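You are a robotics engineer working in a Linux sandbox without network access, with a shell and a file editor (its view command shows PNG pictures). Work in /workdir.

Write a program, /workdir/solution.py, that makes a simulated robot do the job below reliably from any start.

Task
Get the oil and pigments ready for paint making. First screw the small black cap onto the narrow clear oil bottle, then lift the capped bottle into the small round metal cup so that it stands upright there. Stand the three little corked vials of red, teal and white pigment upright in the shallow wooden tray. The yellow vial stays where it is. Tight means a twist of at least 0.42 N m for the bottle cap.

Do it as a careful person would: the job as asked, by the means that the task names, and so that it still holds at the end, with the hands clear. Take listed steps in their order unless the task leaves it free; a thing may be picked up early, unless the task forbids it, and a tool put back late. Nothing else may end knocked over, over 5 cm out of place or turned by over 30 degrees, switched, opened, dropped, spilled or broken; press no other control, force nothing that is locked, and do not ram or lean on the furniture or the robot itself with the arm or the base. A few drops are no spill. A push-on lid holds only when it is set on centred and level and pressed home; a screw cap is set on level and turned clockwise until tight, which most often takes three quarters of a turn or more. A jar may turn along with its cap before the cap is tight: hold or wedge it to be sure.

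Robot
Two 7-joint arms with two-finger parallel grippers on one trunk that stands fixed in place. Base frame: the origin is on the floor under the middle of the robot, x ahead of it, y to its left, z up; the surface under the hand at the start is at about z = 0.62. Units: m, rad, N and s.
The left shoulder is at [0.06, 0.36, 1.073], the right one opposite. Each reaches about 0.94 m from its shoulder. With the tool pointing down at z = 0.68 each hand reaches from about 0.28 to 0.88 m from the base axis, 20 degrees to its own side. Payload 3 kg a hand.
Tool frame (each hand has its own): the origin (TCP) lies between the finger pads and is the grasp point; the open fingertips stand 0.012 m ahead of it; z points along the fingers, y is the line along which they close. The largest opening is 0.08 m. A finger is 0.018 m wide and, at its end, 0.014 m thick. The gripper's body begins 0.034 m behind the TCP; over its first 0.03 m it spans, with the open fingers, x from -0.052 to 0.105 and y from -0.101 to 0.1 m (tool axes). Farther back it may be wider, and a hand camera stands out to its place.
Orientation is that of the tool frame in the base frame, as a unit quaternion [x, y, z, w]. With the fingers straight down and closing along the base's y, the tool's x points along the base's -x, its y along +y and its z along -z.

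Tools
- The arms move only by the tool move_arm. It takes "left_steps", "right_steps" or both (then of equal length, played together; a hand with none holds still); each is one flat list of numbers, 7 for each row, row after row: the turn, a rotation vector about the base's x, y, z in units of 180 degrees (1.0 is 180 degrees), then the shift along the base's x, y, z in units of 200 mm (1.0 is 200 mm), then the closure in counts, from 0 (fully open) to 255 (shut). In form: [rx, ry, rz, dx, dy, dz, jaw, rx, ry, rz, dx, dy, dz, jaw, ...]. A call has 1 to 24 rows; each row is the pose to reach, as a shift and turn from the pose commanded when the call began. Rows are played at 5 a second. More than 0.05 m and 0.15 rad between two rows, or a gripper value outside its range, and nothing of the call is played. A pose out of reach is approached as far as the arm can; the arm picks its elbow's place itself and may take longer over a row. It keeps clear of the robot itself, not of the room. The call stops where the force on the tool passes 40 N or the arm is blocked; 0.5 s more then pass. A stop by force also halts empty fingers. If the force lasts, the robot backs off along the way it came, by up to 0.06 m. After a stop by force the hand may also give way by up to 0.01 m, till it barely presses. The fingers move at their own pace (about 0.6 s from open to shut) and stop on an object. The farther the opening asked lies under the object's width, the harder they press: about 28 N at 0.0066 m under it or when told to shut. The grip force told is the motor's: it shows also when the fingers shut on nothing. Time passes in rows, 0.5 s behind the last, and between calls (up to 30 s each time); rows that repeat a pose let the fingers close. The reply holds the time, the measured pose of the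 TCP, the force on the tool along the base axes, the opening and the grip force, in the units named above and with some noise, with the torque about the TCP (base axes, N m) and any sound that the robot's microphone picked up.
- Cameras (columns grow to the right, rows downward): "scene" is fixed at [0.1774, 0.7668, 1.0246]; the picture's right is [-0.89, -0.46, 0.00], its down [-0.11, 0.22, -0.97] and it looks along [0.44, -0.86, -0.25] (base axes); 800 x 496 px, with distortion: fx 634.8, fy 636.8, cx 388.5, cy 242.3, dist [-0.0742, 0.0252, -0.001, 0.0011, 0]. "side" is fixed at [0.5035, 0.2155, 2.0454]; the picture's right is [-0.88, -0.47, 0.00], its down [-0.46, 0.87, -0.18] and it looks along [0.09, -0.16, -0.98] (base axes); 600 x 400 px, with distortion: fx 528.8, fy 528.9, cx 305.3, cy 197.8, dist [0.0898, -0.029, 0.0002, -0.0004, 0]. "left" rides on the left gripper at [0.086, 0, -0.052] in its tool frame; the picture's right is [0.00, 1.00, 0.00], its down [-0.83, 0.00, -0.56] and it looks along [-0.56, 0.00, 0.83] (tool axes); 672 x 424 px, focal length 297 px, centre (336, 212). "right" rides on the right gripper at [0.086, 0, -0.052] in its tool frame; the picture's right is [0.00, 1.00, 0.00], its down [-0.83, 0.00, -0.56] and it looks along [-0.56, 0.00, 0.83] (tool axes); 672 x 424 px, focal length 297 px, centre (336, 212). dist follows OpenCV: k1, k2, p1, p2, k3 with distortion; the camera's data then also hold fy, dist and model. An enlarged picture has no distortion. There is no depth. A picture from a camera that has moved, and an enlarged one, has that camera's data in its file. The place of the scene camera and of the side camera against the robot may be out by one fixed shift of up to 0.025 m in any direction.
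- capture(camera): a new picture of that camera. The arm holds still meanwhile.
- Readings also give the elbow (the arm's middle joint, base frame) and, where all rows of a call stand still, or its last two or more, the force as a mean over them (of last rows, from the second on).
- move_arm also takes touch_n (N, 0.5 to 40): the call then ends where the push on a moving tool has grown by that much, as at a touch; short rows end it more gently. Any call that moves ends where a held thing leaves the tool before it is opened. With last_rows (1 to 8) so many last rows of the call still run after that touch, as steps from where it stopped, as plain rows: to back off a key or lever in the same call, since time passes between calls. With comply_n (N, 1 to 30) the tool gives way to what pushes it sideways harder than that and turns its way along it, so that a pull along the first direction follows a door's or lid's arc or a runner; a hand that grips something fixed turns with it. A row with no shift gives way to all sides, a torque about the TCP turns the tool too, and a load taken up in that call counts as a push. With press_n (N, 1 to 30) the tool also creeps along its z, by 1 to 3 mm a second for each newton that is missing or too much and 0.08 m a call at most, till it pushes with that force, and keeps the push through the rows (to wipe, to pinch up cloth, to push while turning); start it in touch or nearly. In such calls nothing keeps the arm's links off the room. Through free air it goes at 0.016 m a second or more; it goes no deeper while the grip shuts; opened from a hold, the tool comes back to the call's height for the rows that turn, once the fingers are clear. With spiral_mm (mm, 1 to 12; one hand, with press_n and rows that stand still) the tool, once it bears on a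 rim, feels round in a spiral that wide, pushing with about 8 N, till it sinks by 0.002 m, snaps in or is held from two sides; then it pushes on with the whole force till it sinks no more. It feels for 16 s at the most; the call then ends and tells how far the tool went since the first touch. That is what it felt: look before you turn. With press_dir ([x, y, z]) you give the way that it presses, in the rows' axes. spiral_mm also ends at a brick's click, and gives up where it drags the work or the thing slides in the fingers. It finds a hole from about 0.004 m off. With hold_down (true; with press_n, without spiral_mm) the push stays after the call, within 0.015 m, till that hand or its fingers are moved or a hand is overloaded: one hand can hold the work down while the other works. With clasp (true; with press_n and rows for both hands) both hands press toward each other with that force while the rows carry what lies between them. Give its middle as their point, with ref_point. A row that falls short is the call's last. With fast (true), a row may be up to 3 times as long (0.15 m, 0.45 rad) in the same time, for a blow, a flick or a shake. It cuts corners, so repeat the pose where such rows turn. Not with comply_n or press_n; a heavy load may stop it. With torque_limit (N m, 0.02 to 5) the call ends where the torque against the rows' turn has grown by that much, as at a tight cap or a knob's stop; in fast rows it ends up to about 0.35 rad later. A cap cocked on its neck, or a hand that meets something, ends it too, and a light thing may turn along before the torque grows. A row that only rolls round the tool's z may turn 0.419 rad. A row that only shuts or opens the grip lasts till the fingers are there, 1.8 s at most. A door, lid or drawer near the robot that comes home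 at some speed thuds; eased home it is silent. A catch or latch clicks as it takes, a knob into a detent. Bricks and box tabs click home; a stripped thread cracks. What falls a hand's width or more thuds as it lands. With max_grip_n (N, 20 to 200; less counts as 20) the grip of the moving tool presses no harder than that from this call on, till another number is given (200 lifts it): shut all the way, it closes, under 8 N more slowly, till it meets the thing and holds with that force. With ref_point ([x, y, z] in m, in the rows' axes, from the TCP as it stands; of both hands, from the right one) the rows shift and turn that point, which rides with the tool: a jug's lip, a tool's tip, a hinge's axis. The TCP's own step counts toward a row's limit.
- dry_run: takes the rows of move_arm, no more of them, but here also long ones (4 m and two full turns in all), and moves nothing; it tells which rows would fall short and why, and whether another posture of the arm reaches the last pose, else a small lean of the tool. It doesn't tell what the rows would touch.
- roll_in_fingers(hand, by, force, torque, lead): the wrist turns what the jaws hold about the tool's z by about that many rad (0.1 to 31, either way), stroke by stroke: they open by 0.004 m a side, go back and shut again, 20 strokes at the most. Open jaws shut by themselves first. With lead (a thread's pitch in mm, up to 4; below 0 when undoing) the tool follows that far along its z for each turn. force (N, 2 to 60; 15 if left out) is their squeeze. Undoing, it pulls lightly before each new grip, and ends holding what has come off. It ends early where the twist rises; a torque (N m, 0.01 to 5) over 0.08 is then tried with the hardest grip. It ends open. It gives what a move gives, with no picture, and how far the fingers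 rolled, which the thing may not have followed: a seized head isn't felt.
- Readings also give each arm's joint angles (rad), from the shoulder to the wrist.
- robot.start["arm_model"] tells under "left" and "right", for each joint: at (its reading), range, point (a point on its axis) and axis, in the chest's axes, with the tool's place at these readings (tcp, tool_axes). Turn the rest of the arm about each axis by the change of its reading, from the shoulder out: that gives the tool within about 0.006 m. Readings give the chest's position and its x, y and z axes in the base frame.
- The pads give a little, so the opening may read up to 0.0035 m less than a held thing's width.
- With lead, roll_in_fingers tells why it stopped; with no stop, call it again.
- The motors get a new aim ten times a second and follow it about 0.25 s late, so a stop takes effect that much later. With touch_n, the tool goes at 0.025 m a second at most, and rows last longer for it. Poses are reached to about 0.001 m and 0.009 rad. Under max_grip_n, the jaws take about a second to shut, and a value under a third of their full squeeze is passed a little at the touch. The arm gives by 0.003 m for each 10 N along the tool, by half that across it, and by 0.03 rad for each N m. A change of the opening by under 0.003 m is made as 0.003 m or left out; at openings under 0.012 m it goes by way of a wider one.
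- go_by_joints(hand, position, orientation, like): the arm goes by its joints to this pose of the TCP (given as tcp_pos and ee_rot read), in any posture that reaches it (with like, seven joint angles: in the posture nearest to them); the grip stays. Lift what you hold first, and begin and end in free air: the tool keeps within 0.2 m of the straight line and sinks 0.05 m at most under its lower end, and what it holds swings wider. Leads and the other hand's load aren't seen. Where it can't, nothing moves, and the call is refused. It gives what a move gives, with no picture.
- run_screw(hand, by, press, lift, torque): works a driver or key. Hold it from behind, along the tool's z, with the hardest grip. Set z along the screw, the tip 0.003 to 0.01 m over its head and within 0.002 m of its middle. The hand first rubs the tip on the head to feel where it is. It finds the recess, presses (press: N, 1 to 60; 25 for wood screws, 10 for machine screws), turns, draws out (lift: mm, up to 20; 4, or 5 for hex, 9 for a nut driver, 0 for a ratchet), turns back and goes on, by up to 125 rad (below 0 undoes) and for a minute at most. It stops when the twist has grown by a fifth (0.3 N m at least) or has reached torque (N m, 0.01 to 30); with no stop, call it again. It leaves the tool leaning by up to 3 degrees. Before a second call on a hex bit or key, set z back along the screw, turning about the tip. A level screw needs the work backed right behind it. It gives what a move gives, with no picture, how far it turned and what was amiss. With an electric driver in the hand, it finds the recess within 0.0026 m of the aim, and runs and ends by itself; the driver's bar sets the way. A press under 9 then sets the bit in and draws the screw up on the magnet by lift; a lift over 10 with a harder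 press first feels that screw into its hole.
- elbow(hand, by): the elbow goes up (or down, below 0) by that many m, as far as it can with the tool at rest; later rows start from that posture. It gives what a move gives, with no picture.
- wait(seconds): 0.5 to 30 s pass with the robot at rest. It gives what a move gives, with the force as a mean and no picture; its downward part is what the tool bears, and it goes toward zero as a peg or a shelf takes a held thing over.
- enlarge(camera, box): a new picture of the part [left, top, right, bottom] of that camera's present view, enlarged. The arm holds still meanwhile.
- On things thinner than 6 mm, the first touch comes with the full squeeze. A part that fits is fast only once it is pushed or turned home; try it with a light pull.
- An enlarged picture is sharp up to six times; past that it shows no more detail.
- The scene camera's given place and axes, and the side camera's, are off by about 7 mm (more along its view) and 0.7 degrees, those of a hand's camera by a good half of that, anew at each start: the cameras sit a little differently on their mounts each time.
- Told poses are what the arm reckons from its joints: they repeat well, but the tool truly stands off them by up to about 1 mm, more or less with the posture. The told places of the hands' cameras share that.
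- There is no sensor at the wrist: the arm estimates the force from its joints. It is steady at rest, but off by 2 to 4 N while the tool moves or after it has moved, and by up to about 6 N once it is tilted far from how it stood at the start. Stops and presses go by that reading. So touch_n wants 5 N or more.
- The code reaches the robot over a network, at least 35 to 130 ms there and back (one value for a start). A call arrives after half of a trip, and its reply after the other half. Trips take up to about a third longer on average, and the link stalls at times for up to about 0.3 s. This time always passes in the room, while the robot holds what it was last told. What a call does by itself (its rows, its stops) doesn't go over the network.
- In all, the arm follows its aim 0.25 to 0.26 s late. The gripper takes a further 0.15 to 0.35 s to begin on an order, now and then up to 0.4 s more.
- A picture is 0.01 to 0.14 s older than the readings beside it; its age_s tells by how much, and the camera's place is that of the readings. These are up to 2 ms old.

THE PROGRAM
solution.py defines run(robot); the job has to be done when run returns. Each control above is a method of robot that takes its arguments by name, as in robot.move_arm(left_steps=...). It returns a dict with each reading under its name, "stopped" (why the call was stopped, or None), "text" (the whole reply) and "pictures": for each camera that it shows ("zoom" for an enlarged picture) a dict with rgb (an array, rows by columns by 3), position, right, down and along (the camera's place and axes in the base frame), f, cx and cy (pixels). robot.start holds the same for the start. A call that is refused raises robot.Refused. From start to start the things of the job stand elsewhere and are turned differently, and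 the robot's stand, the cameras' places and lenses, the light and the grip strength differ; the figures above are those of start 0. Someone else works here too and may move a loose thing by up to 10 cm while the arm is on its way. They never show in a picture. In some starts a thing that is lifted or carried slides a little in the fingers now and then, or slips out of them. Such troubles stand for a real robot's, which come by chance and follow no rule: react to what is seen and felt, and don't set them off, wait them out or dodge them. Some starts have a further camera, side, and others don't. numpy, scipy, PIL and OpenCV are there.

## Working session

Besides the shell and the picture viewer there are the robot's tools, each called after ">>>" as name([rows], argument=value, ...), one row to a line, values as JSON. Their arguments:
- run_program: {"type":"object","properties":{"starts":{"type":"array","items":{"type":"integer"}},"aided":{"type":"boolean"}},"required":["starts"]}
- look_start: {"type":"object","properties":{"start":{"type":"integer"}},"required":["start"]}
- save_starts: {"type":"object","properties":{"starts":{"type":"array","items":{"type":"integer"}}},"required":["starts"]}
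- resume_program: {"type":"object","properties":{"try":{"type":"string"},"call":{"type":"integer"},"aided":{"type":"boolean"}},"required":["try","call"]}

Start 0 reads:
t: 0.0
left_tcp_pos: [0.4867, 0.259, 0.9855]
left_ee_rot: [0.0, 1.0, 0.0, 0.0]
left_force: [0.0, 0.0, 0.0]
left_ft_torque: [0.0, 0.0, 0.0]
left_opening: 0.0799
left_gripper_force: 0.0
left_joint angles: [0.138, -0.204, 0.096, 2.541, 0.026, 0.805, 0.213]
left_elbow: [0.0749, 0.35, 1.3988]
right_tcp_pos: [0.4918, -0.2118, 0.9674]
right_ee_rot: [0.0, 1.0, 0.0, 0.0]
right_force: [0.0, 0.0, 0.0]
right_ft_torque: [0.0, 0.0, 0.0]
right_opening: 0.0799
right_gripper_force: 0.0
right_joint angles: [0.236, -0.119, 0.096, 2.501, 0.016, 0.757, 0.319]
right_elbow: [0.101, -0.342, 1.3971]
chest position: [0.0002, 0.0001, 1.073]
chest axes: [[1.0, 0.0, 0.0], [0.0, 1.0, 0.0], [0.0, 0.0, 1.0]]
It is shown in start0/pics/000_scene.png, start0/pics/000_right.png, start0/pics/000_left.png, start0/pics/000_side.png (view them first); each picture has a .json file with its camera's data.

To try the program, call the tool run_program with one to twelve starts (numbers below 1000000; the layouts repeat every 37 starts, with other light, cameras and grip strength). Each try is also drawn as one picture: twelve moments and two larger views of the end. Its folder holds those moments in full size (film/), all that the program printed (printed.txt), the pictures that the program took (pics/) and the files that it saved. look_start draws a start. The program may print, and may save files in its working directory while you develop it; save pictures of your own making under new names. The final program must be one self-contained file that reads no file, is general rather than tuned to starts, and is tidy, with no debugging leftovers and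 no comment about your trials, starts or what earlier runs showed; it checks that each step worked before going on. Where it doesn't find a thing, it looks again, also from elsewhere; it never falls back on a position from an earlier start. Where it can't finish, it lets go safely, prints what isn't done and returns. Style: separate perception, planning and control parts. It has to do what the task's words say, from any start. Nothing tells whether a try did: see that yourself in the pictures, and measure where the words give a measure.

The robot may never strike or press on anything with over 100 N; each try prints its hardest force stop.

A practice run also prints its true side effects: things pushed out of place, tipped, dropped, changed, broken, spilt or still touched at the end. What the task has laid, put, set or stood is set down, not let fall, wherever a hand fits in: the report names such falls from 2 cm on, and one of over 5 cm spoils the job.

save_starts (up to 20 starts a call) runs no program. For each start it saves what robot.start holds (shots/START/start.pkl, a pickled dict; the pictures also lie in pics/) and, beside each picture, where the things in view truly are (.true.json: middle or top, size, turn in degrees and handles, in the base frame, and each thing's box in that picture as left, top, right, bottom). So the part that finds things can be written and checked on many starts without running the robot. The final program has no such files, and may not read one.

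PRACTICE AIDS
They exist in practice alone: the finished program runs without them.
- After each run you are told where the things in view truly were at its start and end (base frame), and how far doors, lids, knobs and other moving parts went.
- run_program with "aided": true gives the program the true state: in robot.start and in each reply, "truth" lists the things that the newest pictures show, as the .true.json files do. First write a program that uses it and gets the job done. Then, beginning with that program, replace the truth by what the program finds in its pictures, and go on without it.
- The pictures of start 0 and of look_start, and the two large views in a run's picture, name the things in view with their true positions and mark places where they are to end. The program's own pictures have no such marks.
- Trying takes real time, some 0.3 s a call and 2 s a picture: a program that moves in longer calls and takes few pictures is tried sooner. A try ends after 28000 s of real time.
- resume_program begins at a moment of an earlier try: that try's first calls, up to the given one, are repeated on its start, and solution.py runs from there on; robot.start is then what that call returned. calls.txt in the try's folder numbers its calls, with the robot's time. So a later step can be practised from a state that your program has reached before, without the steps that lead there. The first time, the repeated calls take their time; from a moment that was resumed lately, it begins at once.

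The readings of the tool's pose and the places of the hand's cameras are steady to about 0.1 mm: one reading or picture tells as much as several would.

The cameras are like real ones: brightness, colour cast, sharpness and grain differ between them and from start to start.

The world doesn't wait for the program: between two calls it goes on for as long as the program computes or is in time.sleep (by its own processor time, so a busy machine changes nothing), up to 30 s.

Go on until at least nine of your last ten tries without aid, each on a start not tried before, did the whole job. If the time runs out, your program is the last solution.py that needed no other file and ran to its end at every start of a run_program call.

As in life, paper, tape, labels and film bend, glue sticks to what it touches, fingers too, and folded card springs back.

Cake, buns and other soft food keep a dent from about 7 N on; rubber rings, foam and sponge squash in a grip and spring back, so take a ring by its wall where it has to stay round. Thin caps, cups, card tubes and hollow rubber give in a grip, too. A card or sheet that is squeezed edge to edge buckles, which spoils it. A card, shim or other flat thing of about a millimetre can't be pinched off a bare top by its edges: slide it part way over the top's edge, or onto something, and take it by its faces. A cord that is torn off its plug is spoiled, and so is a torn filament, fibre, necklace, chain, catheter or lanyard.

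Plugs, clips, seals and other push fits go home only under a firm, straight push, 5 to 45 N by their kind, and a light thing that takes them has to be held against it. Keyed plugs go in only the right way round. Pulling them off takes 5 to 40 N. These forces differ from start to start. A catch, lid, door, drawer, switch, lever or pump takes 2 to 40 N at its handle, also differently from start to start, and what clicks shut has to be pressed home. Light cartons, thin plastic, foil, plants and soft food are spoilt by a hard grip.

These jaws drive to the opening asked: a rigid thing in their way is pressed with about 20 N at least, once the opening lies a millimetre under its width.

```bash
cd /workdir; ls -laR . | head -50; cat start0/pics/*.json | head -150; nproc; free -g; python3 -c "import cv2, scipy, numpy; print(cv2.__version__, scipy.__version__, numpy.__version__)"; pip list 2>/dev/null
```

```text
.:
total 16
drwxr-xr-x  4 agent agent 4096 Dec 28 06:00 .
drwxr-xr-x 22 root  root  4096 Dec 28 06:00 ..
drwxr-xr-x  2 agent agent 4096 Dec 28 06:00 pics
drwxr-xr-x  3 agent agent 4096 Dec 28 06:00 start0

./pics:
total 8
drwxr-xr-x 2 agent agent 4096 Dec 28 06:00 .
drwxr-xr-x 4 agent agent 4096 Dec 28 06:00 ..

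./start0:
total 12
drwxr-xr-x 3 agent agent 4096 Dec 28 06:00 .
drwxr-xr-x 4 agent agent 4096 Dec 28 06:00 ..
drwxr-xr-x 2 agent agent 4096 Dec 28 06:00 pics

./start0/pics:
total 1600
drwxr-xr-x 2 agent agent   4096 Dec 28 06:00 .
drwxr-xr-x 3 agent agent   4096 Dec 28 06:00 ..
-rw-r--r-- 1 agent agent    194 Jan  1  1970 000_left.json
-rw-r--r-- 1 agent agent 432857 Jan  1  1970 000_left.png
-rw-r--r-- 1 agent agent    194 Jan  1  1970 000_right.json
-rw-r--r-- 1 agent agent 369942 Jan  1  1970 000_right.png
-rw-r--r-- 1 agent agent    277 Jan  1  1970 000_scene.json
-rw-r--r-- 1 agent agent 440163 Jan  1  1970 000_scene.png
-rw-r--r-- 1 agent agent    274 Jan  1  1970 000_side.json
-rw-r--r-- 1 agent agent 364344 Jan  1  1970 000_side.png
{"position": [0.4001, 0.259, 1.0368], "right": [-0.0018, 1.0, -0.0009], "down": [0.8273, 0.002, 0.5619], "along": [0.5619, 0.0003, -0.8273], "f": 297.0, "cx": 336.0, "cy": 212.0, "age_s": 0.044}{"position": [0.4063, -0.212, 1.0195], "right": [-0.002, 1.0, -0.001], "down": [0.8274, 0.0022, 0.5616], "along": [0.5616, 0.0003, -0.8274], "f": 297.0, "cx": 336.0, "cy": 212.0, "age_s": 0.042}{"position": [0.1774, 0.7668, 1.0246], "right": [-0.8893, -0.4572, 0.0], "down": [-0.1143, 0.2223, -0.9683], "along": [0.4427, -0.8611, -0.2499], "f": 634.8, "cx": 388.5, "cy": 242.3, "fy": 636.8, "dist": [-0.0742, 0.0252, -0.001, 0.0011, 0], "model": "radial", "age_s": 0.066}{"position": [0.5035, 0.2155, 2.0454], "right": [-0.8848, -0.4659, 0.0], "down": [-0.4581, 0.87, -0.1824], "along": [0.085, -0.1614, -0.9832], "f": 528.8, "cx": 305.3, "cy": 197.8, "fy": 528.9, "dist": [0.0898, -0.029, 0.0002, -0.0004, 0], "model": "radial", "age_s": 0.128}2
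               total        used        free      shared  buff/cache   available
Mem:               3           0           3           0           0           3
Swap:              0           0           0
4.12.0 1.16.1 2.3.5
```

View /workdir/start0/pics/000_scene.png

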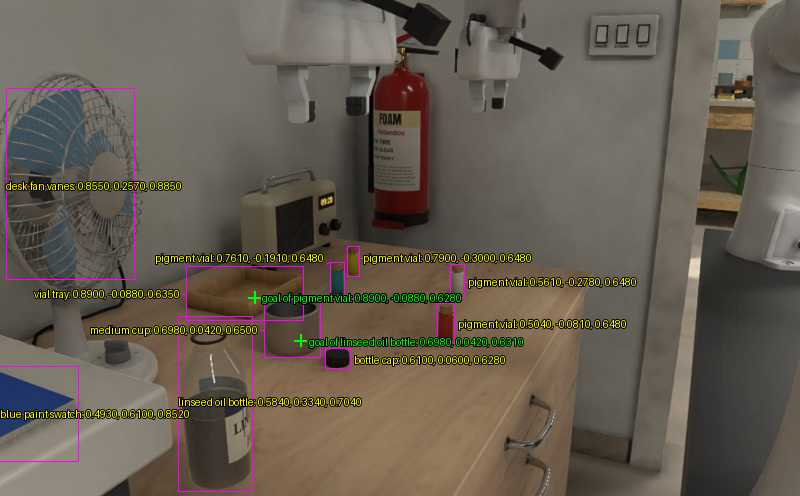

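View /workdir/start0/pics/000_right.png

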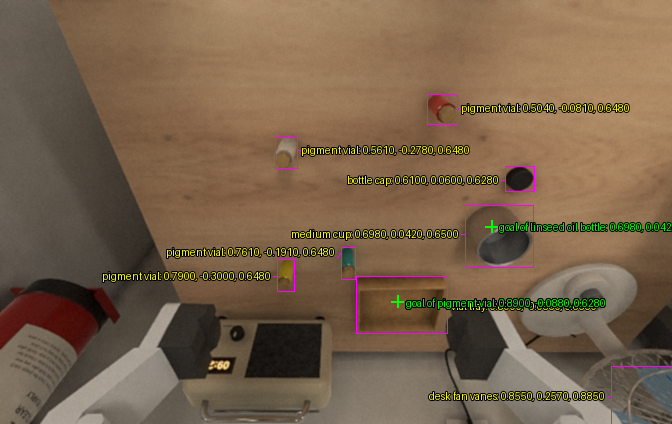

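View /workdir/start0/pics/000_left.png

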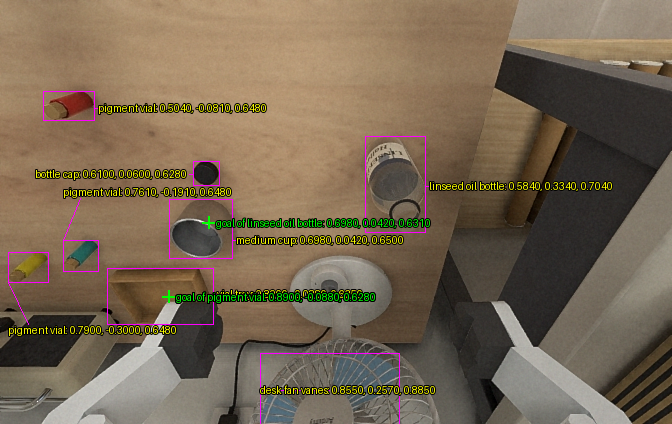

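View /workdir/start0/pics/000_side.png

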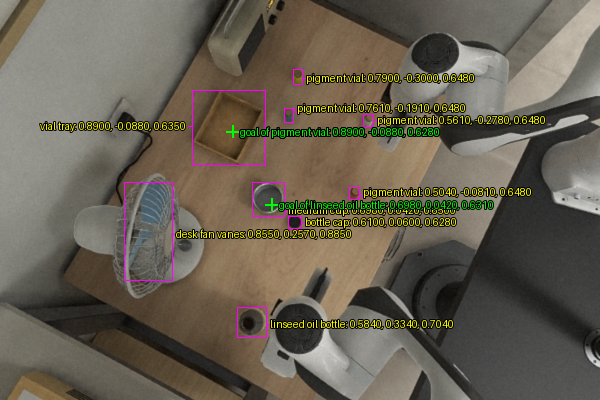

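>>> save_starts(starts=[0,1,2,3,4,5,6,7,8,9,10,11,12,13,14,15,16,17,18,19])

```text
shots/0: start.pkl, pics/000_scene.true.json, pics/000_right.true.json, pics/000_left.true.json, pics/000_side.true.json
shots/1: start.pkl, pics/000_scene.true.json, pics/000_right.true.json, pics/000_left.true.json, pics/000_side.true.json
shots/2: start.pkl, pics/000_scene.true.json, pics/000_right.true.json, pics/000_left.true.json, pics/000_side.true.json
shots/3: start.pkl, pics/000_scene.true.json, pics/000_right.true.json, pics/000_left.true.json, pics/000_side.true.json
shots/4: start.pkl, pics/000_scene.true.json, pics/000_right.true.json, pics/000_left.true.json, pics/000_side.true.json
shots/5: start.pkl, pics/000_scene.true.json, pics/000_right.true.json, pics/000_left.true.json, pics/000_side.true.json
shots/6: start.pkl, pics/000_scene.true.json, pics/000_right.true.json, pics/000_left.true.json, pics/000_side.true.json
shots/7: start.pkl, pics/000_scene.true.json, pics/000_right.true.json, pics/000_left.true.json, pics/000_side.true.json
shots/8: start.pkl, pics/000_scene.true.json, pics/000_right.true.json, pics/000_left.true.json, pics/000_side.true.json
shots/9: start.pkl, pics/000_scene.true.json, pics/000_right.true.json, pics/000_left.true.json, pics/000_side.true.json
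shots/10: start.pkl, pics/000_scene.true.json, pics/000_right.true.json, pics/000_left.true.json, pics/000_side.true.json
shots/11: start.pkl, pics/000_scene.true.json, pics/000_right.true.json, pics/000_left.true.json, pics/000_side.true.json
shots/12: start.pkl, pics/000_scene.true.json, pics/000_right.true.json, pics/000_left.true.json, pics/000_side.true.json
shots/13: start.pkl, pics/000_scene.true.json, pics/000_right.true.json, pics/000_left.true.json, pics/000_side.true.json
shots/14: start.pkl, pics/000_scene.true.json, pics/000_right.true.json, pics/000_left.true.json, pics/000_side.true.json
shots/15: start.pkl, pics/000_scene.true.json, pics/000_right.true.json, pics/000_left.true.json, pics/000_side.true.json
shots/16: start.pkl, pics/000_scene.true.json, pics/000_right.true.json, pics/000_left.true.json, pics/000_side.true.json
shots/17: start.pkl, pics/000_scene.true.json, pics/000_right.true.json, pics/000_left.true.json, pics/000_side.true.json
shots/18: start.pkl, pics/000_scene.true.json, pics/000_right.true.json, pics/000_left.true.json, pics/000_side.true.json
shots/19: start.pkl, pics/000_scene.true.json, pics/000_right.true.json, pics/000_left.true.json, pics/000_side.true.json
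```

>>> save_starts(starts=[20,21,22,23,24,25,26,27,28,29,30,31,32,33,34,35,36])

```text
shots/20: start.pkl, pics/000_scene.true.json, pics/000_right.true.json, pics/000_left.true.json, pics/000_side.true.json
shots/21: start.pkl, pics/000_scene.true.json, pics/000_right.true.json, pics/000_left.true.json, pics/000_side.true.json
shots/22: start.pkl, pics/000_scene.true.json, pics/000_right.true.json, pics/000_left.true.json, pics/000_side.true.json
shots/23: start.pkl, pics/000_scene.true.json, pics/000_right.true.json, pics/000_left.true.json, pics/000_side.true.json
shots/24: start.pkl, pics/000_scene.true.json, pics/000_right.true.json, pics/000_left.true.json, pics/000_side.true.json
shots/25: start.pkl, pics/000_scene.true.json, pics/000_right.true.json, pics/000_left.true.json, pics/000_side.true.json
shots/26: start.pkl, pics/000_scene.true.json, pics/000_right.true.json, pics/000_left.true.json, pics/000_side.true.json
shots/27: start.pkl, pics/000_scene.true.json, pics/000_right.true.json, pics/000_left.true.json, pics/000_side.true.json
shots/28: start.pkl, pics/000_scene.true.json, pics/000_right.true.json, pics/000_left.true.json, pics/000_side.true.json
shots/29: start.pkl, pics/000_scene.true.json, pics/000_right.true.json, pics/000_left.true.json, pics/000_side.true.json
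shots/30: start.pkl, pics/000_scene.true.json, pics/000_right.true.json, pics/000_left.true.json, pics/000_side.true.json
shots/31: start.pkl, pics/000_scene.true.json, pics/000_right.true.json, pics/000_left.true.json, pics/000_side.true.json
shots/32: start.pkl, pics/000_scene.true.json, pics/000_right.true.json, pics/000_left.true.json, pics/000_side.true.json
shots/33: start.pkl, pics/000_scene.true.json, pics/000_right.true.json, pics/000_left.true.json, pics/000_side.true.json
shots/34: start.pkl, pics/000_scene.true.json, pics/000_right.true.json, pics/000_left.true.json, pics/000_side.true.json
shots/35: start.pkl, pics/000_scene.true.json, pics/000_right.true.json, pics/000_left.true.json, pics/000_side.true.json
shots/36: start.pkl, pics/000_scene.true.json, pics/000_right.true.json, pics/000_left.true.json, pics/000_side.true.json
```

```bash
cd /workdir; ls shots/0 shots/0/pics; cat shots/0/pics/000_scene.true.json; python3 -c "
import pickle
d=pickle.load(open('shots/0/start.pkl','rb'))
for k,v in d.items():
    if k=='pictures':
        for c,p in v.items(): print(c,{a:(b if a!='rgb' else b.shape) for a,b in p.items()})
    else: print(k,':',v)
"
```

```text
shots/0:
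pics
start.pkl

shots/0/pics:
000_left.json
000_left.png
000_left.true.json
000_right.json
000_right.png
000_right.true.json
000_scene.json
000_scene.png
000_scene.true.json
000_side.json
000_side.png
000_side.true.json
{"time_s": 0.0, "things": [{"name": "linseed oil bottle", "centre": [0.584, 0.334, 0.704], "size": [0.064, 0.064, 0.168], "yaw": -26.0, "tilt": 0, "foot_top_z": [0.62, 0.788], "box": [178, 316, 252, 491]}, {"name": "medium cup", "centre": [0.698, 0.042, 0.65], "size": [0.08, 0.08, 0.06], "yaw": -111.0, "tilt": 0, "foot_top_z": [0.62, 0.68], "box": [264, 299, 320, 357]}, {"name": "pigment vial", "centre": [0.504, -0.081, 0.648], "size": [0.024, 0.023, 0.057], "yaw": -100.0, "tilt": 0, "foot_top_z": [0.62, 0.677], "box": [437, 303, 454, 343]}, {"name": "vial tray", "centre": [0.89, -0.088, 0.635], "size": [0.165, 0.135, 0.03], "yaw": 92.0, "tilt": 0, "foot_top_z": [0.62, 0.65], "box": [186, 266, 303, 320]}, {"name": "pigment vial", "centre": [0.761, -0.191, 0.648], "size": [0.024, 0.023, 0.057], "yaw": -97.0, "tilt": 0, "foot_top_z": [0.62, 0.677], "box": [330, 262, 344, 295]}, {"name": "pigment vial", "centre": [0.561, -0.278, 0.648], "size": [0.024, 0.023, 0.057], "yaw": 154.0, "tilt": 0, "foot_top_z": [0.62, 0.677], "box": [450, 264, 464, 297]}, {"name": "blue paint swatch", "centre": [0.493, 0.61, 0.852], "size": [0.08, 0.08, 0.004], "yaw": -90.0, "tilt": 0, "foot_top_z": [0.85, 0.854], "box": [-27, 366, 78, 461]}, {"name": "desk fan vanes", "centre": [0.855, 0.257, 0.885], "moves": "turns", "axis": [0.94, 0.34, 0.0], "pivot": [0.881, 0.267, 0.885], "now": 0.0, "shut_open": [0.0, 180.0], "box": [6, 88, 134, 279]}, {"name": "bottle cap", "centre": [0.61, 0.06, 0.628], "size": [0.034, 0.034, 0.016], "yaw": 0.0, "tilt": 0, "foot_top_z": [0.62, 0.636], "box":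 [325, 348, 350, 368]}, {"name": "pigment vial", "centre": [0.79, -0.3, 0.648], "size": [0.024, 0.023, 0.057], "yaw": 0.0, "tilt": 0, "foot_top_z": [0.62, 0.677], "box": [347, 246, 359, 276]}]}stopped : None
text : t: 0.0
left_tcp_pos: [0.4867, 0.259, 0.9855]
left_ee_rot: [0.0, 1.0, 0.0, 0.0]
left_force: [0.0, 0.0, 0.0]
left_ft_torque: [0.0, 0.0, 0.0]
left_opening: 0.0799
left_gripper_force: 0.0
left_joint angles: [0.138, -0.204, 0.096, 2.541, 0.026, 0.805, 0.213]
left_elbow: [0.0749, 0.35, 1.3988]
right_tcp_pos: [0.4918, -0.2118, 0.9674]
right_ee_rot: [0.0, 1.0, 0.0, 0.0]
right_force: [0.0, 0.0, 0.0]
right_ft_torque: [0.0, 0.0, 0.0]
right_opening: 0.0799
right_gripper_force: 0.0
right_joint angles: [0.236, -0.119, 0.096, 2.501, 0.016, 0.757, 0.319]
right_elbow: [0.101, -0.342, 1.3971]
chest position: [0.0002, 0.0001, 1.073]
chest axes: [[1.0, 0.0, 0.0], [0.0, 1.0, 0.0], [0.0, 0.0, 1.0]]
t : 0.0
left_tcp_pos : [0.4867, 0.259, 0.9855]
left_ee_rot : [0.0, 1.0, 0.0, 0.0]
left_force : [0.0, 0.0, 0.0]
left_ft_torque : [0.0, 0.0, 0.0]
left_opening : 0.0799
left_gripper_force : 0.0
left_joint angles : [0.138, -0.204, 0.096, 2.541, 0.026, 0.805, 0.213]
left_elbow : [0.0749, 0.35, 1.3988]
right_tcp_pos : [0.4918, -0.2118, 0.9674]
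right_ee_rot : [0.0, 1.0, 0.0, 0.0]
right_force : [0.0, 0.0, 0.0]
right_ft_torque : [0.0, 0.0, 0.0]
right_opening : 0.0799
right_gripper_force : 0.0
right_joint angles : [0.236, -0.119, 0.096, 2.501, 0.016, 0.757, 0.319]
right_elbow : [0.101, -0.342, 1.3971]
chest position : [0.0002, 0.0001, 1.073]
chest axes : [[1.0, 0.0, 0.0], [0.0, 1.0, 0.0], [0.0, 0.0, 1.0]]
scene {'position': array([0.1774, 0.7668, 1.0246]), 'right': array([-0.8893, -0.4572,  0.    ]), 'down': array([-0.1143,  0.2223, -0.9683]), 'along': array([ 0.4427, -0.8611, -0.2499]), 'f': 634.8, 'cx': 388.5, 'cy': 242.3, 'fy': 636.8, 'dist': array([-0.0742,  0.0252, -0.001 ,  0.0011,  0.    ]), 'model': 'radial', 'age_s': 0.066, 'rgb': (496, 800, 3)}
right {'position': array([ 0.4063, -0.212 ,  1.0195]), 'right': array([-0.002,  1.   , -0.001]), 'down': array([0.8274, 0.0022, 0.5616]), 'along': array([ 5.616e-01,  3.000e-04, -8.274e-01]), 'f': 297.0, 'cx': 336.0, 'cy': 212.0, 'age_s': 0.042, 'rgb': (424, 672, 3)}
left {'position': array([0.4001, 0.259 , 1.0368]), 'right': array([-1.8e-03,  1.0e+00, -9.0e-04]), 'down': array([0.8273, 0.002 , 0.5619]), 'along': array([ 5.619e-01,  3.000e-04, -8.273e-01]), 'f': 297.0, 'cx': 336.0, 'cy': 212.0, 'age_s': 0.044, 'rgb': (424, 672, 3)}
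side {'position': array([0.5035, 0.2155, 2.0454]), 'right': array([-0.8848, -0.4659,  0.    ]), 'down': array([-0.4581,  0.87  , -0.1824]), 'along': array([ 0.085 , -0.1614, -0.9832]), 'f': 528.8, 'cx': 305.3, 'cy': 197.8, 'fy': 528.9, 'dist': array([ 0.0898, -0.029 ,  0.0002, -0.0004,  0.    ]), 'model': 'radial', 'age_s': 0.128, 'rgb': (400, 600, 3)}
arm_model : {'left': {'at': [0.13771, -0.2049, 0.09529, 2.5412, 0.02705, 0.80442, 0.21206], 'range': [[-2.86234, 2.86234], [-1.72788, 1.72788], [-2.86234, 2.86234], [0.10472, 3.03687], [-2.86234, 2.86234], [-0.57596, 3.12414], [-3.64774, 2.07694]], 'point': [[0.06, 0.36, 0.0], [0.06, 0.36, 0.0], [-0.0037, 0.3688, 0.3094], [0.0749, 0.35, 0.3261], [0.4008, 0.2775, 0.1193], [0.4008, 0.2775, 0.1193], [0.4868, 0.2589, 0.0123]], 'axis': [[0.0, 0.0, -1.0], [0.1373, 0.9905, 0.0], [0.2016, -0.0279, -0.9791], [0.229, 0.9732, 0.0194], [-0.7044, 0.1519, 0.6934], [0.2108, 0.9775, -0.0001], [-0.0003, 0.0001, 1.0]], 'slides': [False, False, False, False, False, False, False], 'tcp': [0.4869, 0.2589, -0.0877], 'tool_axes': [[-1.0, 0.0002, -0.0003], [0.0002, 1.0, -0.0001], [0.0003, -0.0001, -1.0]]}, 'right': {'at': [0.23562, -0.11903, 0.09529, 2.50158, 0.01641, 0.75835, 0.3187], 'range': [[-2.86234, 2.86234], [-1.72788, 1.72788], [-2.86234, 2.86234], [0.10472, 3.03687], [-2.86234, 2.86234], [-0.57596, 3.12414], [-3.64774, 2.07694]], 'point': [[0.06, -0.36, 0.0], [0.06, -0.36, 0.0], [0.0235, -0.3688, 0.3138], [0.101, -0.3421, 0.3235], [0.4083, -0.2394, 0.1015], [0.4083, -0.2394, 0.1015], [0.4919, -0.2118, -0.0055]], 'axis': [[0.0, 0.0, 1.0], [-0.2334, 0.9724, 0.0], [-0.1154, -0.0277, 0.9929], [-0.3243, 0.9459, -0.0113], [0.6533, 0.2153, -0.7258], [-0.313, 0.9498, 0.0], [0.0002, 0.0001, -1.0]], 'slides': [False, False, False, False, False, False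, False], 'tcp': [0.4919, -0.2118, -0.1055], 'tool_axes': [[-1.0, 0.0003, -0.0002], [0.0003, 1.0, 0.0001], [0.0002, 0.0001, -1.0]]}}
```

```bash
cd /workdir; cat > tools_lay.py <<'E'
import json,glob,pickle,numpy as np
for s in range(37):
    th={}
    for c in ['scene','side','left','right']:
        try: d=json.load(open(f'shots/{s}/pics/000_{c}.true.json'))
        except: continue
        for t in d['things']:
            th[(t['name'],tuple(t['centre']))]=t
    st=pickle.load(open(f'shots/{s}/start.pkl','rb'))
    print('==',s,[k for k in st if k in('scene','side','left','right','pictures')],st['left_tcp_pos'],st['right_tcp_pos'],st['chest position'], 'scene',st['scene']['position'])
    for k,t in sorted(th.items()):
        print('    ',t['name'],t['centre'],t.get('size'),t.get('yaw'),t.get('foot_top_z'))
E
python3 tools_lay.py | head -150
```

```text
Traceback (most recent call last):
  File "/workdir/tools_lay.py", line 10, in <module>
    print('==',s,[k for k in st if k in('scene','side','left','right','pictures')],st['left_tcp_pos'],st['right_tcp_pos'],st['chest position'], 'scene',st['scene']['position'])
                                                                                                                                                        ~~^^^^^^^^^
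KeyError: 'scene'
```

```bash
cd /workdir; sed -i "s/st\['scene'\]\['position'\]/st['pictures']['scene']['position'], list(st['pictures'])/; s/\[k for k in st if k in('scene','side','left','right','pictures')\],//" tools_lay.py; python3 tools_lay.py | head -130
```

```text
== 0 [0.4867, 0.259, 0.9855] [0.4918, -0.2118, 0.9674] [0.0002, 0.0001, 1.073] scene [0.1774 0.7668 1.0246] ['scene', 'right', 'left', 'side']
     blue paint swatch [0.493, 0.61, 0.852] [0.08, 0.08, 0.004] -90.0 [0.85, 0.854]
     bottle cap [0.61, 0.06, 0.628] [0.034, 0.034, 0.016] 0.0 [0.62, 0.636]
     desk fan vanes [0.855, 0.257, 0.885] None None None
     linseed oil bottle [0.584, 0.334, 0.704] [0.064, 0.064, 0.168] -26.0 [0.62, 0.788]
     medium cup [0.698, 0.042, 0.65] [0.08, 0.08, 0.06] -111.0 [0.62, 0.68]
     pigment vial [0.504, -0.081, 0.648] [0.024, 0.023, 0.057] -100.0 [0.62, 0.677]
     pigment vial [0.561, -0.278, 0.648] [0.024, 0.023, 0.057] 154.0 [0.62, 0.677]
     pigment vial [0.761, -0.191, 0.648] [0.024, 0.023, 0.057] -97.0 [0.62, 0.677]
     pigment vial [0.79, -0.3, 0.648] [0.024, 0.023, 0.057] 0.0 [0.62, 0.677]
     vial tray [0.89, -0.088, 0.635] [0.165, 0.135, 0.03] 92.0 [0.62, 0.65]
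== 1 [0.5423, 0.2383, 1.0185] [0.4759, -0.1933, 1.0114] [-0.0001, -0.0, 1.073] scene [0.0806 0.7974 1.0499] ['scene', 'right', 'left', 'side']
     blue paint swatch [0.393, 0.56, 0.852] [0.08, 0.08, 0.004] -90.0 [0.85, 0.854]
     bottle cap [0.51, 0.01, 0.628] [0.034, 0.034, 0.016] 0.0 [0.62, 0.636]
     desk fan [0.795, 0.222, 0.819] [0.268, 0.22, 0.399] -70.0 [0.62, 1.019]
     desk fan speed dial [0.729, 0.198, 0.667] None None None
     desk fan vanes [0.755, 0.207, 0.885] None None None
     light box dimmer dial [0.466, 0.62, 0.895] None None None
     linseed oil bottle [0.499, 0.283, 0.704] [0.064, 0.064, 0.168] -112.0 [0.62, 0.788]
     medium cup [0.451, 0.134, 0.65] [0.08, 0.08, 0.06] -15.0 [0.62, 0.68]
     pigment vial [0.36, -0.35, 0.648] [0.024, 0.023, 0.057] 39.0 [0.62, 0.677]
     pigment vial [0.423, -0.044, 0.648] [0.024, 0.023, 0.057] -85.0 [0.62, 0.677]
     pigment vial [0.503, -0.064, 0.648] [0.024, 0.023, 0.057] 42.0 [0.62, 0.677]
     vial tray [0.86, -0.13, 0.635] [0.165, 0.135, 0.03] 162.0 [0.62, 0.65]
== 2 [0.5002, 0.2554, 0.9666] [0.6535, -0.2095, 0.9726] [0.0001, -0.0001, 1.0729] scene [0.2181 0.8496 1.0973] ['scene', 'right', 'left', 'side']
     bottle cap [0.56, 0.16, 0.628] [0.034, 0.034, 0.016] 0.0 [0.62, 0.636]
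     desk fan [0.845, 0.372, 0.819] [0.268, 0.22, 0.399] -70.0 [0.62, 1.019]
     desk fan speed dial [0.779, 0.348, 0.667] None None None
     desk fan vanes [0.805, 0.357, 0.885] None None None
     linseed oil bottle [0.417, 0.33, 0.704] [0.064, 0.064, 0.168] 168.0 [0.62, 0.788]
     medium cup [0.856, 0.025, 0.65] [0.08, 0.08, 0.06] 154.0 [0.62, 0.68]
     pigment vial [0.391, -0.149, 0.648] [0.024, 0.023, 0.057] -145.0 [0.62, 0.677]
     pigment vial [0.476, -0.163, 0.648] [0.024, 0.023, 0.057] -118.0 [0.62, 0.677]
     pigment vial [0.55, -0.318, 0.648] [0.024, 0.023, 0.057] 64.0 [0.62, 0.677]
     pigment vial [0.74, -0.2, 0.648] [0.024, 0.023, 0.057] 0.0 [0.62, 0.677]
     radio [0.922, -0.25, 0.716] [0.26, 0.086, 0.192] -90.0 [0.62, 0.812]
     radio tuning knob [0.871, -0.349, 0.676] None None None
     radio volume knob [0.871, -0.302, 0.676] None None None
     vial tray [0.702, -0.057, 0.635] [0.165, 0.135, 0.03] -91.0 [0.62, 0.65]
== 3 [0.5024, 0.1576, 1.0114] [0.4457, -0.297, 1.0207] [-0.0, -0.0, 1.073] scene [0.2895 0.8463 1.0172] ['scene', 'right', 'left', 'side']
     bottle cap [0.56, 0.06, 0.628] [0.034, 0.034, 0.016] 0.0 [0.62, 0.636]
     desk fan vanes [0.805, 0.257, 0.885] None None None
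     linseed oil bottle [0.381, 0.236, 0.704] [0.064, 0.064, 0.168] 20.0 [0.62, 0.788]
     medium cup [0.855, -0.015, 0.65] [0.08, 0.08, 0.06] -115.0 [0.62, 0.68]
     pigment vial [0.406, -0.223, 0.648] [0.024, 0.023, 0.057] 150.0 [0.62, 0.677]
     pigment vial [0.468, -0.297, 0.648] [0.024, 0.023, 0.057] 98.0 [0.62, 0.677]
     pigment vial [0.773, -0.379, 0.648] [0.024, 0.023, 0.057] -97.0 [0.62, 0.677]
     vial tray [0.594, -0.124, 0.635] [0.165, 0.135, 0.03] 26.0 [0.62, 0.65]
== 4 [0.5213, 0.2356, 0.9325] [0.6011, -0.3216, 0.9615] [0.0001, -0.0002, 1.0729] scene [0.1973 0.99   1.317 ] ['scene', 'right', 'left', 'side']
     blue paint swatch [0.493, 0.61, 0.852] [0.08, 0.08, 0.004] -90.0 [0.85, 0.854]
     bottle cap [0.61, 0.06, 0.628] [0.034, 0.034, 0.016] 0.0 [0.62, 0.636]
     desk fan [0.895, 0.272, 0.819] [0.268, 0.22, 0.399] -70.0 [0.62, 1.019]
     desk fan speed dial [0.829, 0.248, 0.667] None None None
     desk fan vanes [0.855, 0.257, 0.885] None None None
     light box dimmer dial [0.566, 0.67, 0.895] None None None
     linseed oil bottle [0.556, 0.231, 0.704] [0.064, 0.064, 0.168] 119.0 [0.62, 0.788]
     medium cup [0.763, -0.035, 0.65] [0.08, 0.08, 0.06] 18.0 [0.62, 0.68]
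     pigment vial [0.546, 0.071, 0.648] [0.024, 0.023, 0.057] -74.0 [0.62, 0.677]
     pigment vial [0.707, -0.389, 0.648] [0.024, 0.023, 0.057] 114.0 [0.62, 0.677]
     pigment vial [0.79, -0.3, 0.648] [0.024, 0.023, 0.057] 0.0 [0.62, 0.677]
     pigment vial [0.894, -0.314, 0.648] [0.024, 0.023, 0.057] 107.0 [0.62, 0.677]
     radio tuning knob [0.921, -0.449, 0.676] None None None
     radio volume knob [0.921, -0.402, 0.676] None None None
     vial tray [0.561, -0.1, 0.635] [0.165, 0.135, 0.03] 1.0 [0.62, 0.65]
== 5 [0.4702, 0.301, 1.0233] [0.5018, -0.1449, 0.9228] [0.0, -0.0, 1.073] scene [0.1368 0.8091 1.071 ] ['scene', 'right', 'left', 'side']
     linseed oil bottle [0.594, 0.406, 0.704] [0.064, 0.064, 0.168] 38.0 [0.62, 0.788]
     medium cup [0.882, 0.132, 0.65] [0.08, 0.08, 0.06] 3.0 [0.62, 0.68]
     pigment vial [0.471, 0.001, 0.648] [0.024, 0.023, 0.057] -71.0 [0.62, 0.677]
     pigment vial [0.565, -0.195, 0.648] [0.024, 0.023, 0.057] -56.0 [0.62, 0.677]
     pigment vial [0.632, -0.063, 0.648] [0.024, 0.023, 0.057] 135.0 [0.62, 0.677]
     pigment vial [0.84, -0.2, 0.648] [0.024, 0.023, 0.057] 0.0 [0.62, 0.677]
     vial tray [0.783, -0.04, 0.635] [0.165, 0.135, 0.03] -87.0 [0.62, 0.65]
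== 6 [0.5968, 0.2688, 0.9315] [0.4945, -0.2247, 1.0287] [-0.0001, -0.0001, 1.073] scene [0.3328 0.7632 1.0669] ['scene', 'right', 'left', 'side']
     bottle cap [0.61, 0.11, 0.628] [0.034, 0.034, 0.016] 0.0 [0.62, 0.636]
     desk fan [0.895, 0.322, 0.819] [0.268, 0.22, 0.399] -70.0 [0.62, 1.019]
     desk fan speed dial [0.829, 0.298, 0.667] None None None
     desk fan vanes [0.855, 0.307, 0.885] None None None
     linseed oil bottle [0.519, 0.197, 0.704] [0.064, 0.064, 0.168] -11.0 [0.62, 0.788]
     medium cup [0.892, 0.048, 0.65] [0.08, 0.08, 0.06] -94.0 [0.62, 0.68]
     pigment vial [0.515, -0.154, 0.648] [0.024, 0.023, 0.057] -75.0 [0.62, 0.677]
     pigment vial [0.568, -0.127, 0.648] [0.024, 0.023, 0.057] -132.0 [0.62, 0.677]
     pigment vial [0.847, -0.051, 0.648] [0.024, 0.023, 0.057] 18.0 [0.62, 0.677]
     vial tray [0.695, -0.02, 0.635] [0.165, 0.135, 0.03] -17.0 [0.62, 0.65]
== 7 [0.5144, 0.2941, 1.0234] [0.4982, -0.1717, 1.0187] [0.0002, -0.0001, 1.0732] scene [0.3967 0.8047 1.0871] ['scene', 'right', 'left', 'side']
     bottle cap [0.61, 0.11, 0.628] [0.034, 0.034, 0.016] 0.0 [0.62, 0.636]
     desk fan vanes [0.855, 0.307, 0.885] None None None
     linseed oil bottle [0.633, 0.343, 0.704] [0.064, 0.064, 0.168] -53.0 [0.62, 0.788]
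     medium cup [0.79, 0.097, 0.65] [0.08, 0.08, 0.06] -84.0 [0.62, 0.68]
     pigment vial [0.61, -0.115, 0.648] [0.024, 0.023, 0.057] 51.0 [0.62, 0.677]
     pigment vial [0.615, -0.261, 0.648] [0.024, 0.023, 0.057] -116.0 [0.62, 0.677]
     pigment vial [0.858, -0.197, 0.648] [0.024, 0.023, 0.057] 149.0 [0.62, 0.677]
     vial tray [0.752, -0.058, 0.635] [0.165, 0.135, 0.03] 89.0 [0.62, 0.65]
== 8 [0.4056, 0.3488, 0.9959] [0.4829, -0.0442, 0.9782] [0.0001, -0.0001, 1.0728] scene [0.1369 0.9253 1.0593] ['scene', 'right', 'left', 'side']
     blue paint swatch [0.493, 0.71, 0.852] [0.08, 0.08, 0.004] -90.0 [0.85, 0.854]
     bottle cap [0.61, 0.16, 0.628] [0.034, 0.034, 0.016] 0.0 [0.62, 0.636]
     linseed oil bottle [0.578, 0.501, 0.704] [0.064, 0.064, 0.168] 62.0 [0.62, 0.788]
     medium cup [0.775, 0.138, 0.65] [0.08, 0.08, 0.06] 17.0 [0.62, 0.68]
     pigment vial [0.521, -0.312, 0.648] [0.024, 0.023, 0.057] -55.0 [0.62, 0.677]
     pigment vial [0.626, -0.012, 0.648] [0.024, 0.023, 0.057] -81.0 [0.62, 0.677]
     pigment vial [0.661, 0.264, 0.648] [0.024, 0.023, 0.057] 131.0 [0.62, 0.677]
     vial tray [0.815, -0.006, 0.635] [0.165, 0.135, 0.03] -5.0 [0.62, 0.65]
== 9 [0.4836, 0.3195, 0.9443] [0.605, -0.1641, 0.9688] [-0.0, -0.0, 1.0731] scene [ 0.1457 -0.5959  0.9965] ['scene', 'right', 'left', 'side']
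     blue paint swatch [0.493, 0.71, 0.852] [0.08, 0.08, 0.004] -90.0 [0.85, 0.854]
     bottle cap [0.61, 0.16, 0.628] [0.034, 0.034, 0.016] 0.0 [0.62, 0.636]
     desk fan speed dial [0.829, 0.348, 0.667] None None None
     desk fan vanes [0.855, 0.357, 0.885] None None None
     linseed oil bottle [0.562, 0.415, 0.704] [0.064, 0.064, 0.168] 97.0 [0.62, 0.788]
     medium cup [0.901, 0.13, 0.65] [0.08, 0.08, 0.06] 149.0 [0.62, 0.68]
     pigment vial [0.434, -0.133, 0.648] [0.024, 0.023, 0.057] 176.0 [0.62, 0.677]
     pigment vial [0.781, -0.024, 0.648] [0.024, 0.023, 0.057] 151.0 [0.62, 0.677]
     pigment vial [0.79, -0.2, 0.648] [0.024, 0.023, 0.057] 0.0 [0.62, 0.677]
     pigment vial [0.853, -0.118, 0.648] [0.024, 0.023, 0.057] 72.0 [0.62, 0.677]
     vial tray [0.612, -0.142, 0.635] [0.165, 0.135, 0.03] 82.0 [0.62, 0.65]
== 10 [0.6694, 0.1153, 0.9619] [0.444, -0.3438, 0.9664] [-0.0002, -0.0001, 1.0731] scene [0.6517 0.5547 1.1492] ['scene', 'right', 'left', 'side']
     bottle cap [0.61, 0.06, 0.628] [0.034, 0.034, 0.016] 0.0 [0.62, 0.636]
     desk fan [0.895, 0.272, 0.819] [0.268, 0.22, 0.399] -70.0 [0.62, 1.019]
     desk fan plug [1.078, 0.05, 0.8] [0.036, 0.04, 0.043] -90.0 [0.78, 0.82]
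     desk fan speed dial [0.829, 0.248, 0.667] None None None
     desk fan vanes [0.855, 0.257, 0.885] None None None
     linseed oil bottle [0.554, -0.032, 0.704] [0.064, 0.064, 0.168] -37.0 [0.62, 0.788]
     medium cup [0.785, 0.011, 0.65] [0.08, 0.08, 0.06] -111.0 [0.62, 0.68]
     pigment vial [0.567, -0.21, 0.648] [0.024, 0.023, 0.057] -145.0 [0.62, 0.677]
     pigment vial [0.57, -0.481, 0.648] [0.024, 0.023, 0.057] 58.0 [0.62, 0.677]
     pigment vial [0.777, -0.354, 0.648] [0.024, 0.023, 0.057] 40.0 [0.62, 0.677]
     vial tray [0.792, -0.136, 0.635] [0.165, 0.135, 0.03] 11.0 [0.62, 0.65]
== 11 [0.6458, 0.1779, 0.9874] [0.6084, -0.3293, 0.9988] [0.0001, 0.0002, 1.073] scene [0.5947 0.7885 1.1258] ['scene', 'right', 'left', 'side']
     bottle cap [0.66, 0.11, 0.628] [0.034, 0.034, 0.016] 0.0 [0.62, 0.636]
     desk fan [0.945, 0.322, 0.819] [0.268, 0.22, 0.399] -70.0 [0.62, 1.019]
     desk fan speed dial [0.879, 0.298, 0.667] None None None
     desk fan vanes [0.905, 0.307, 0.885] None None NoneTraceback (most recent call last):
  File "/workdir/tools_lay.py", line 10, in <module>
    print('==',s,st['left_tcp_pos'],st['right_tcp_pos'],st['chest position'], 'scene',st['pictures']['scene']['position'], list(st['pictures']))
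    ~~~~~^^^^^^^^^^^^^^^^^^^^^^^^^^^^^^^^^^^^^^^^^^^^^^^^^^^^^^^^^^^^^^^^^^^^^^^^^^^^^^^^^^^^^^^^^^^^^^^^^^^^^^^^^^^^^^^^^^^^^^^^^^^^^^^^^^^^^^^
BrokenPipeError: [Errno 32] Broken pipe
```

```bash
cd /workdir; cat > tools_lay2.py <<'E'
import json,glob,pickle,numpy as np
from PIL import Image
def things(s):
    th={}
    for c in ['scene','side','left','right']:
        try: d=json.load(open(f'shots/{s}/pics/000_{c}.true.json'))
        except: continue
        for t in d['things']:
            th[(t['name'],tuple(t['centre']))]=t
    return th
if __name__=='__main__':
  for s in range(37):
    th=things(s)
    st=pickle.load(open(f'shots/{s}/start.pkl','rb'))
    o={}
    for k,t in sorted(th.items()):
        n=t['name']
        sh={'bottle cap':'cap','linseed oil bottle':'bot','medium cup':'cup','pigment vial':'v','vial tray':'tray','desk fan vanes':'fan'}.get(n)
        if sh: o.setdefault(sh,[]).append('%.2f,%.2f'%tuple(t['centre'][:2])+('(%d)'%t['yaw'] if sh in('tray',) else '')+('*' if sh=='v' and t['yaw']==0 else ''))
    print(s,' '.join(k+':'+' '.join(v) for k,v in o.items()), {tuple(t['size']) for t in th.values() if t['name'] in('bottle cap','linseed oil bottle','medium cup','pigment vial','vial tray')}.__len__())
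  for cam in ['left','right','side','scene']:
    for part in range(2):
        ims=[Image.fromarray(pickle.load(open(f'shots/{s}/start.pkl','rb'))['pictures'][cam]['rgb']).resize((500,316)) for s in range(part*16,part*16+16)]
        W=Image.new('RGB',(2000,316*4))
        for i,im in enumerate(ims): W.paste(im,((i%4)*500,(i//4)*316))
        W.save(f'pics/m_{cam}{part}.png')
E
python3 tools_lay2.py
```

```text
0 cap:0.61,0.06 fan:0.85,0.26 bot:0.58,0.33 cup:0.70,0.04 v:0.50,-0.08 0.56,-0.28 0.76,-0.19 0.79,-0.30* tray:0.89,-0.09(92) 5
1 cap:0.51,0.01 fan:0.76,0.21 bot:0.50,0.28 cup:0.45,0.13 v:0.36,-0.35 0.42,-0.04 0.50,-0.06 tray:0.86,-0.13(162) 5
2 cap:0.56,0.16 fan:0.81,0.36 bot:0.42,0.33 cup:0.86,0.03 v:0.39,-0.15 0.48,-0.16 0.55,-0.32 0.74,-0.20* tray:0.70,-0.06(-91) 5
3 cap:0.56,0.06 fan:0.81,0.26 bot:0.38,0.24 cup:0.85,-0.01 v:0.41,-0.22 0.47,-0.30 0.77,-0.38 tray:0.59,-0.12(26) 5
4 cap:0.61,0.06 fan:0.85,0.26 bot:0.56,0.23 cup:0.76,-0.04 v:0.55,0.07 0.71,-0.39 0.79,-0.30* 0.89,-0.31 tray:0.56,-0.10(1) 5
5 bot:0.59,0.41 cup:0.88,0.13 v:0.47,0.00 0.56,-0.20 0.63,-0.06 0.84,-0.20* tray:0.78,-0.04(-87) 4
6 cap:0.61,0.11 fan:0.85,0.31 bot:0.52,0.20 cup:0.89,0.05 v:0.52,-0.15 0.57,-0.13 0.85,-0.05 tray:0.69,-0.02(-17) 5
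7 cap:0.61,0.11 fan:0.85,0.31 bot:0.63,0.34 cup:0.79,0.10 v:0.61,-0.12 0.61,-0.26 0.86,-0.20 tray:0.75,-0.06(89) 5
8 cap:0.61,0.16 bot:0.58,0.50 cup:0.78,0.14 v:0.52,-0.31 0.63,-0.01 0.66,0.26 tray:0.81,-0.01(-5) 5
9 cap:0.61,0.16 fan:0.85,0.36 bot:0.56,0.41 cup:0.90,0.13 v:0.43,-0.13 0.78,-0.02 0.79,-0.20* 0.85,-0.12 tray:0.61,-0.14(82) 5
10 cap:0.61,0.06 fan:0.85,0.26 bot:0.55,-0.03 cup:0.79,0.01 v:0.57,-0.21 0.57,-0.48 0.78,-0.35 tray:0.79,-0.14(11) 5
11 cap:0.66,0.11 fan:0.91,0.31 bot:0.50,0.21 cup:0.88,0.08 v:0.60,-0.25 0.62,-0.19 0.65,-0.38 0.84,-0.25* tray:0.85,-0.10(70) 5
12 cap:0.61,0.06 fan:0.85,0.26 bot:0.50,0.33 cup:0.69,0.06 v:0.56,-0.09 0.64,-0.25 0.68,-0.35 0.79,-0.30* tray:0.82,-0.15(-97) 5
13 cap:0.61,0.06 fan:0.85,0.26 bot:0.50,0.21 cup:0.60,-0.06 v:0.45,-0.07 0.48,0.04 0.50,-0.17 0.79,-0.30* tray:0.78,-0.18(-91) 5
14 cap:0.56,0.11 fan:0.81,0.31 bot:0.48,0.29 cup:0.66,0.09 v:0.52,-0.32 0.64,-0.14 0.74,-0.25* 0.75,-0.20 tray:0.82,0.03(-18) 5
15 cap:0.56,0.11 fan:0.81,0.31 bot:0.59,0.18 cup:0.83,-0.07 v:0.42,-0.09 0.63,-0.37 0.73,-0.30 0.74,-0.25* tray:0.67,-0.12(97) 5
16 cap:0.61,0.11 fan:0.85,0.31 bot:0.58,0.27 cup:0.87,0.06 v:0.50,-0.17 0.54,-0.06 0.67,0.14 tray:0.76,-0.12(-121) 5
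17 cap:0.61,0.06 fan:0.85,0.26 bot:0.59,0.18 cup:0.75,0.06 v:0.64,-0.10 0.69,-0.37 0.70,-0.20 0.79,-0.30* tray:0.85,-0.10(-35) 5
18 cap:0.56,0.06 fan:0.81,0.26 bot:0.42,0.18 cup:0.77,0.04 v:0.40,-0.06 0.47,-0.16 0.58,-0.16 0.74,-0.30* tray:0.73,-0.15(69) 5
19 cap:0.61,0.11 fan:0.85,0.31 bot:0.52,0.05 cup:0.80,0.09 v:0.44,0.11 0.58,-0.24 0.79,-0.25* 0.84,-0.25 tray:0.80,-0.10(83) 5
20 cap:0.66,0.11 fan:0.91,0.31 bot:0.68,0.04 cup:0.80,0.11 v:0.44,-0.05 0.55,0.10 0.74,-0.34 0.84,-0.25* tray:0.84,-0.05(40) 5
21 cap:0.56,0.11 fan:0.81,0.31 bot:0.62,0.31 cup:0.50,0.24 v:0.37,-0.17 0.59,-0.21 0.74,-0.25* 0.78,-0.21 tray:0.55,-0.01(16) 5
22 cap:0.61,0.11 fan:0.85,0.31 bot:0.43,0.18 cup:0.87,-0.01 v:0.47,-0.18 0.52,-0.02 0.58,-0.45 0.79,-0.25* tray:0.71,-0.09(98) 5
23 cap:0.56,0.06 fan:0.81,0.26 bot:0.62,0.23 cup:0.88,-0.02 v:0.38,-0.19 0.44,-0.17 0.60,-0.45 0.74,-0.30* tray:0.68,-0.07(-92) 5
24 cap:0.61,0.16 fan:0.85,0.36 bot:0.56,0.48 cup:0.91,0.09 v:0.51,0.15 0.53,0.02 0.85,-0.03 tray:0.61,-0.15(50) 5
25 cap:0.61,0.06 fan:0.85,0.26 bot:0.47,0.23 cup:0.87,0.02 v:0.48,-0.03 0.58,-0.46 0.63,-0.07 tray:0.74,-0.11(90) 5
26 cap:0.61,0.06 fan:0.85,0.26 bot:0.53,0.22 cup:0.87,0.04 v:0.53,-0.12 0.57,-0.17 0.61,-0.50 0.79,-0.30* tray:0.82,-0.11(-174) 5
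27 cap:0.61,0.16 fan:0.85,0.36 bot:0.64,0.44 cup:0.75,0.16 v:0.52,-0.06 0.73,-0.01 0.75,-0.24 0.79,-0.20* tray:0.85,0.03(-6) 5
28 cap:0.56,0.11 fan:0.81,0.31 bot:0.62,0.26 cup:0.83,0.10 v:0.48,-0.24 0.51,0.04 0.56,-0.07 0.74,-0.25* tray:0.77,-0.06(23) 5
29 cap:0.61,0.11 fan:0.85,0.31 bot:0.68,0.28 cup:0.75,0.11 v:0.43,-0.15 0.55,0.06 0.61,-0.07 0.79,-0.25* tray:0.83,-0.06(164) 5
30 cap:0.61,0.16 fan:0.85,0.36 bot:0.58,0.40 cup:0.60,0.25 v:0.64,-0.20 0.65,-0.08 0.75,-0.23 0.79,-0.20* tray:0.83,-0.00(-150) 5
31 cap:0.61,0.16 bot:0.69,0.45 cup:0.65,0.28 v:0.47,-0.08 0.54,-0.04 0.57,-0.28 0.79,-0.20* tray:0.78,-0.01(-25) 5
32 cap:0.66,0.11 fan:0.91,0.31 bot:0.54,0.30 cup:0.63,0.03 v:0.46,-0.09 0.57,-0.41 0.73,0.15 0.84,-0.25* tray:0.83,-0.11(101) 5
33 cap:0.61,0.11 fan:0.85,0.31 bot:0.52,0.24 cup:0.68,0.24 v:0.56,-0.20 0.73,-0.29 0.84,-0.18 tray:0.77,0.00(-66) 5
34 cap:0.61,0.11 fan:0.85,0.31 bot:0.59,0.27 cup:0.86,0.08 v:0.47,0.03 0.67,-0.44 0.71,-0.22 0.79,-0.25* tray:0.64,-0.10(-20) 5
35 cap:0.61,0.11 fan:0.85,0.31 bot:0.68,0.33 cup:0.75,0.11 v:0.68,-0.17 0.69,-0.30 0.79,-0.25* 0.84,-0.00 tray:0.66,-0.05(2) 5
36 cap:0.61,0.11 fan:0.85,0.31 bot:0.63,0.44 cup:0.88,-0.02 v:0.48,-0.21 0.70,0.07 0.74,-0.21 0.79,-0.25* tray:0.60,-0.04(93) 5
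```

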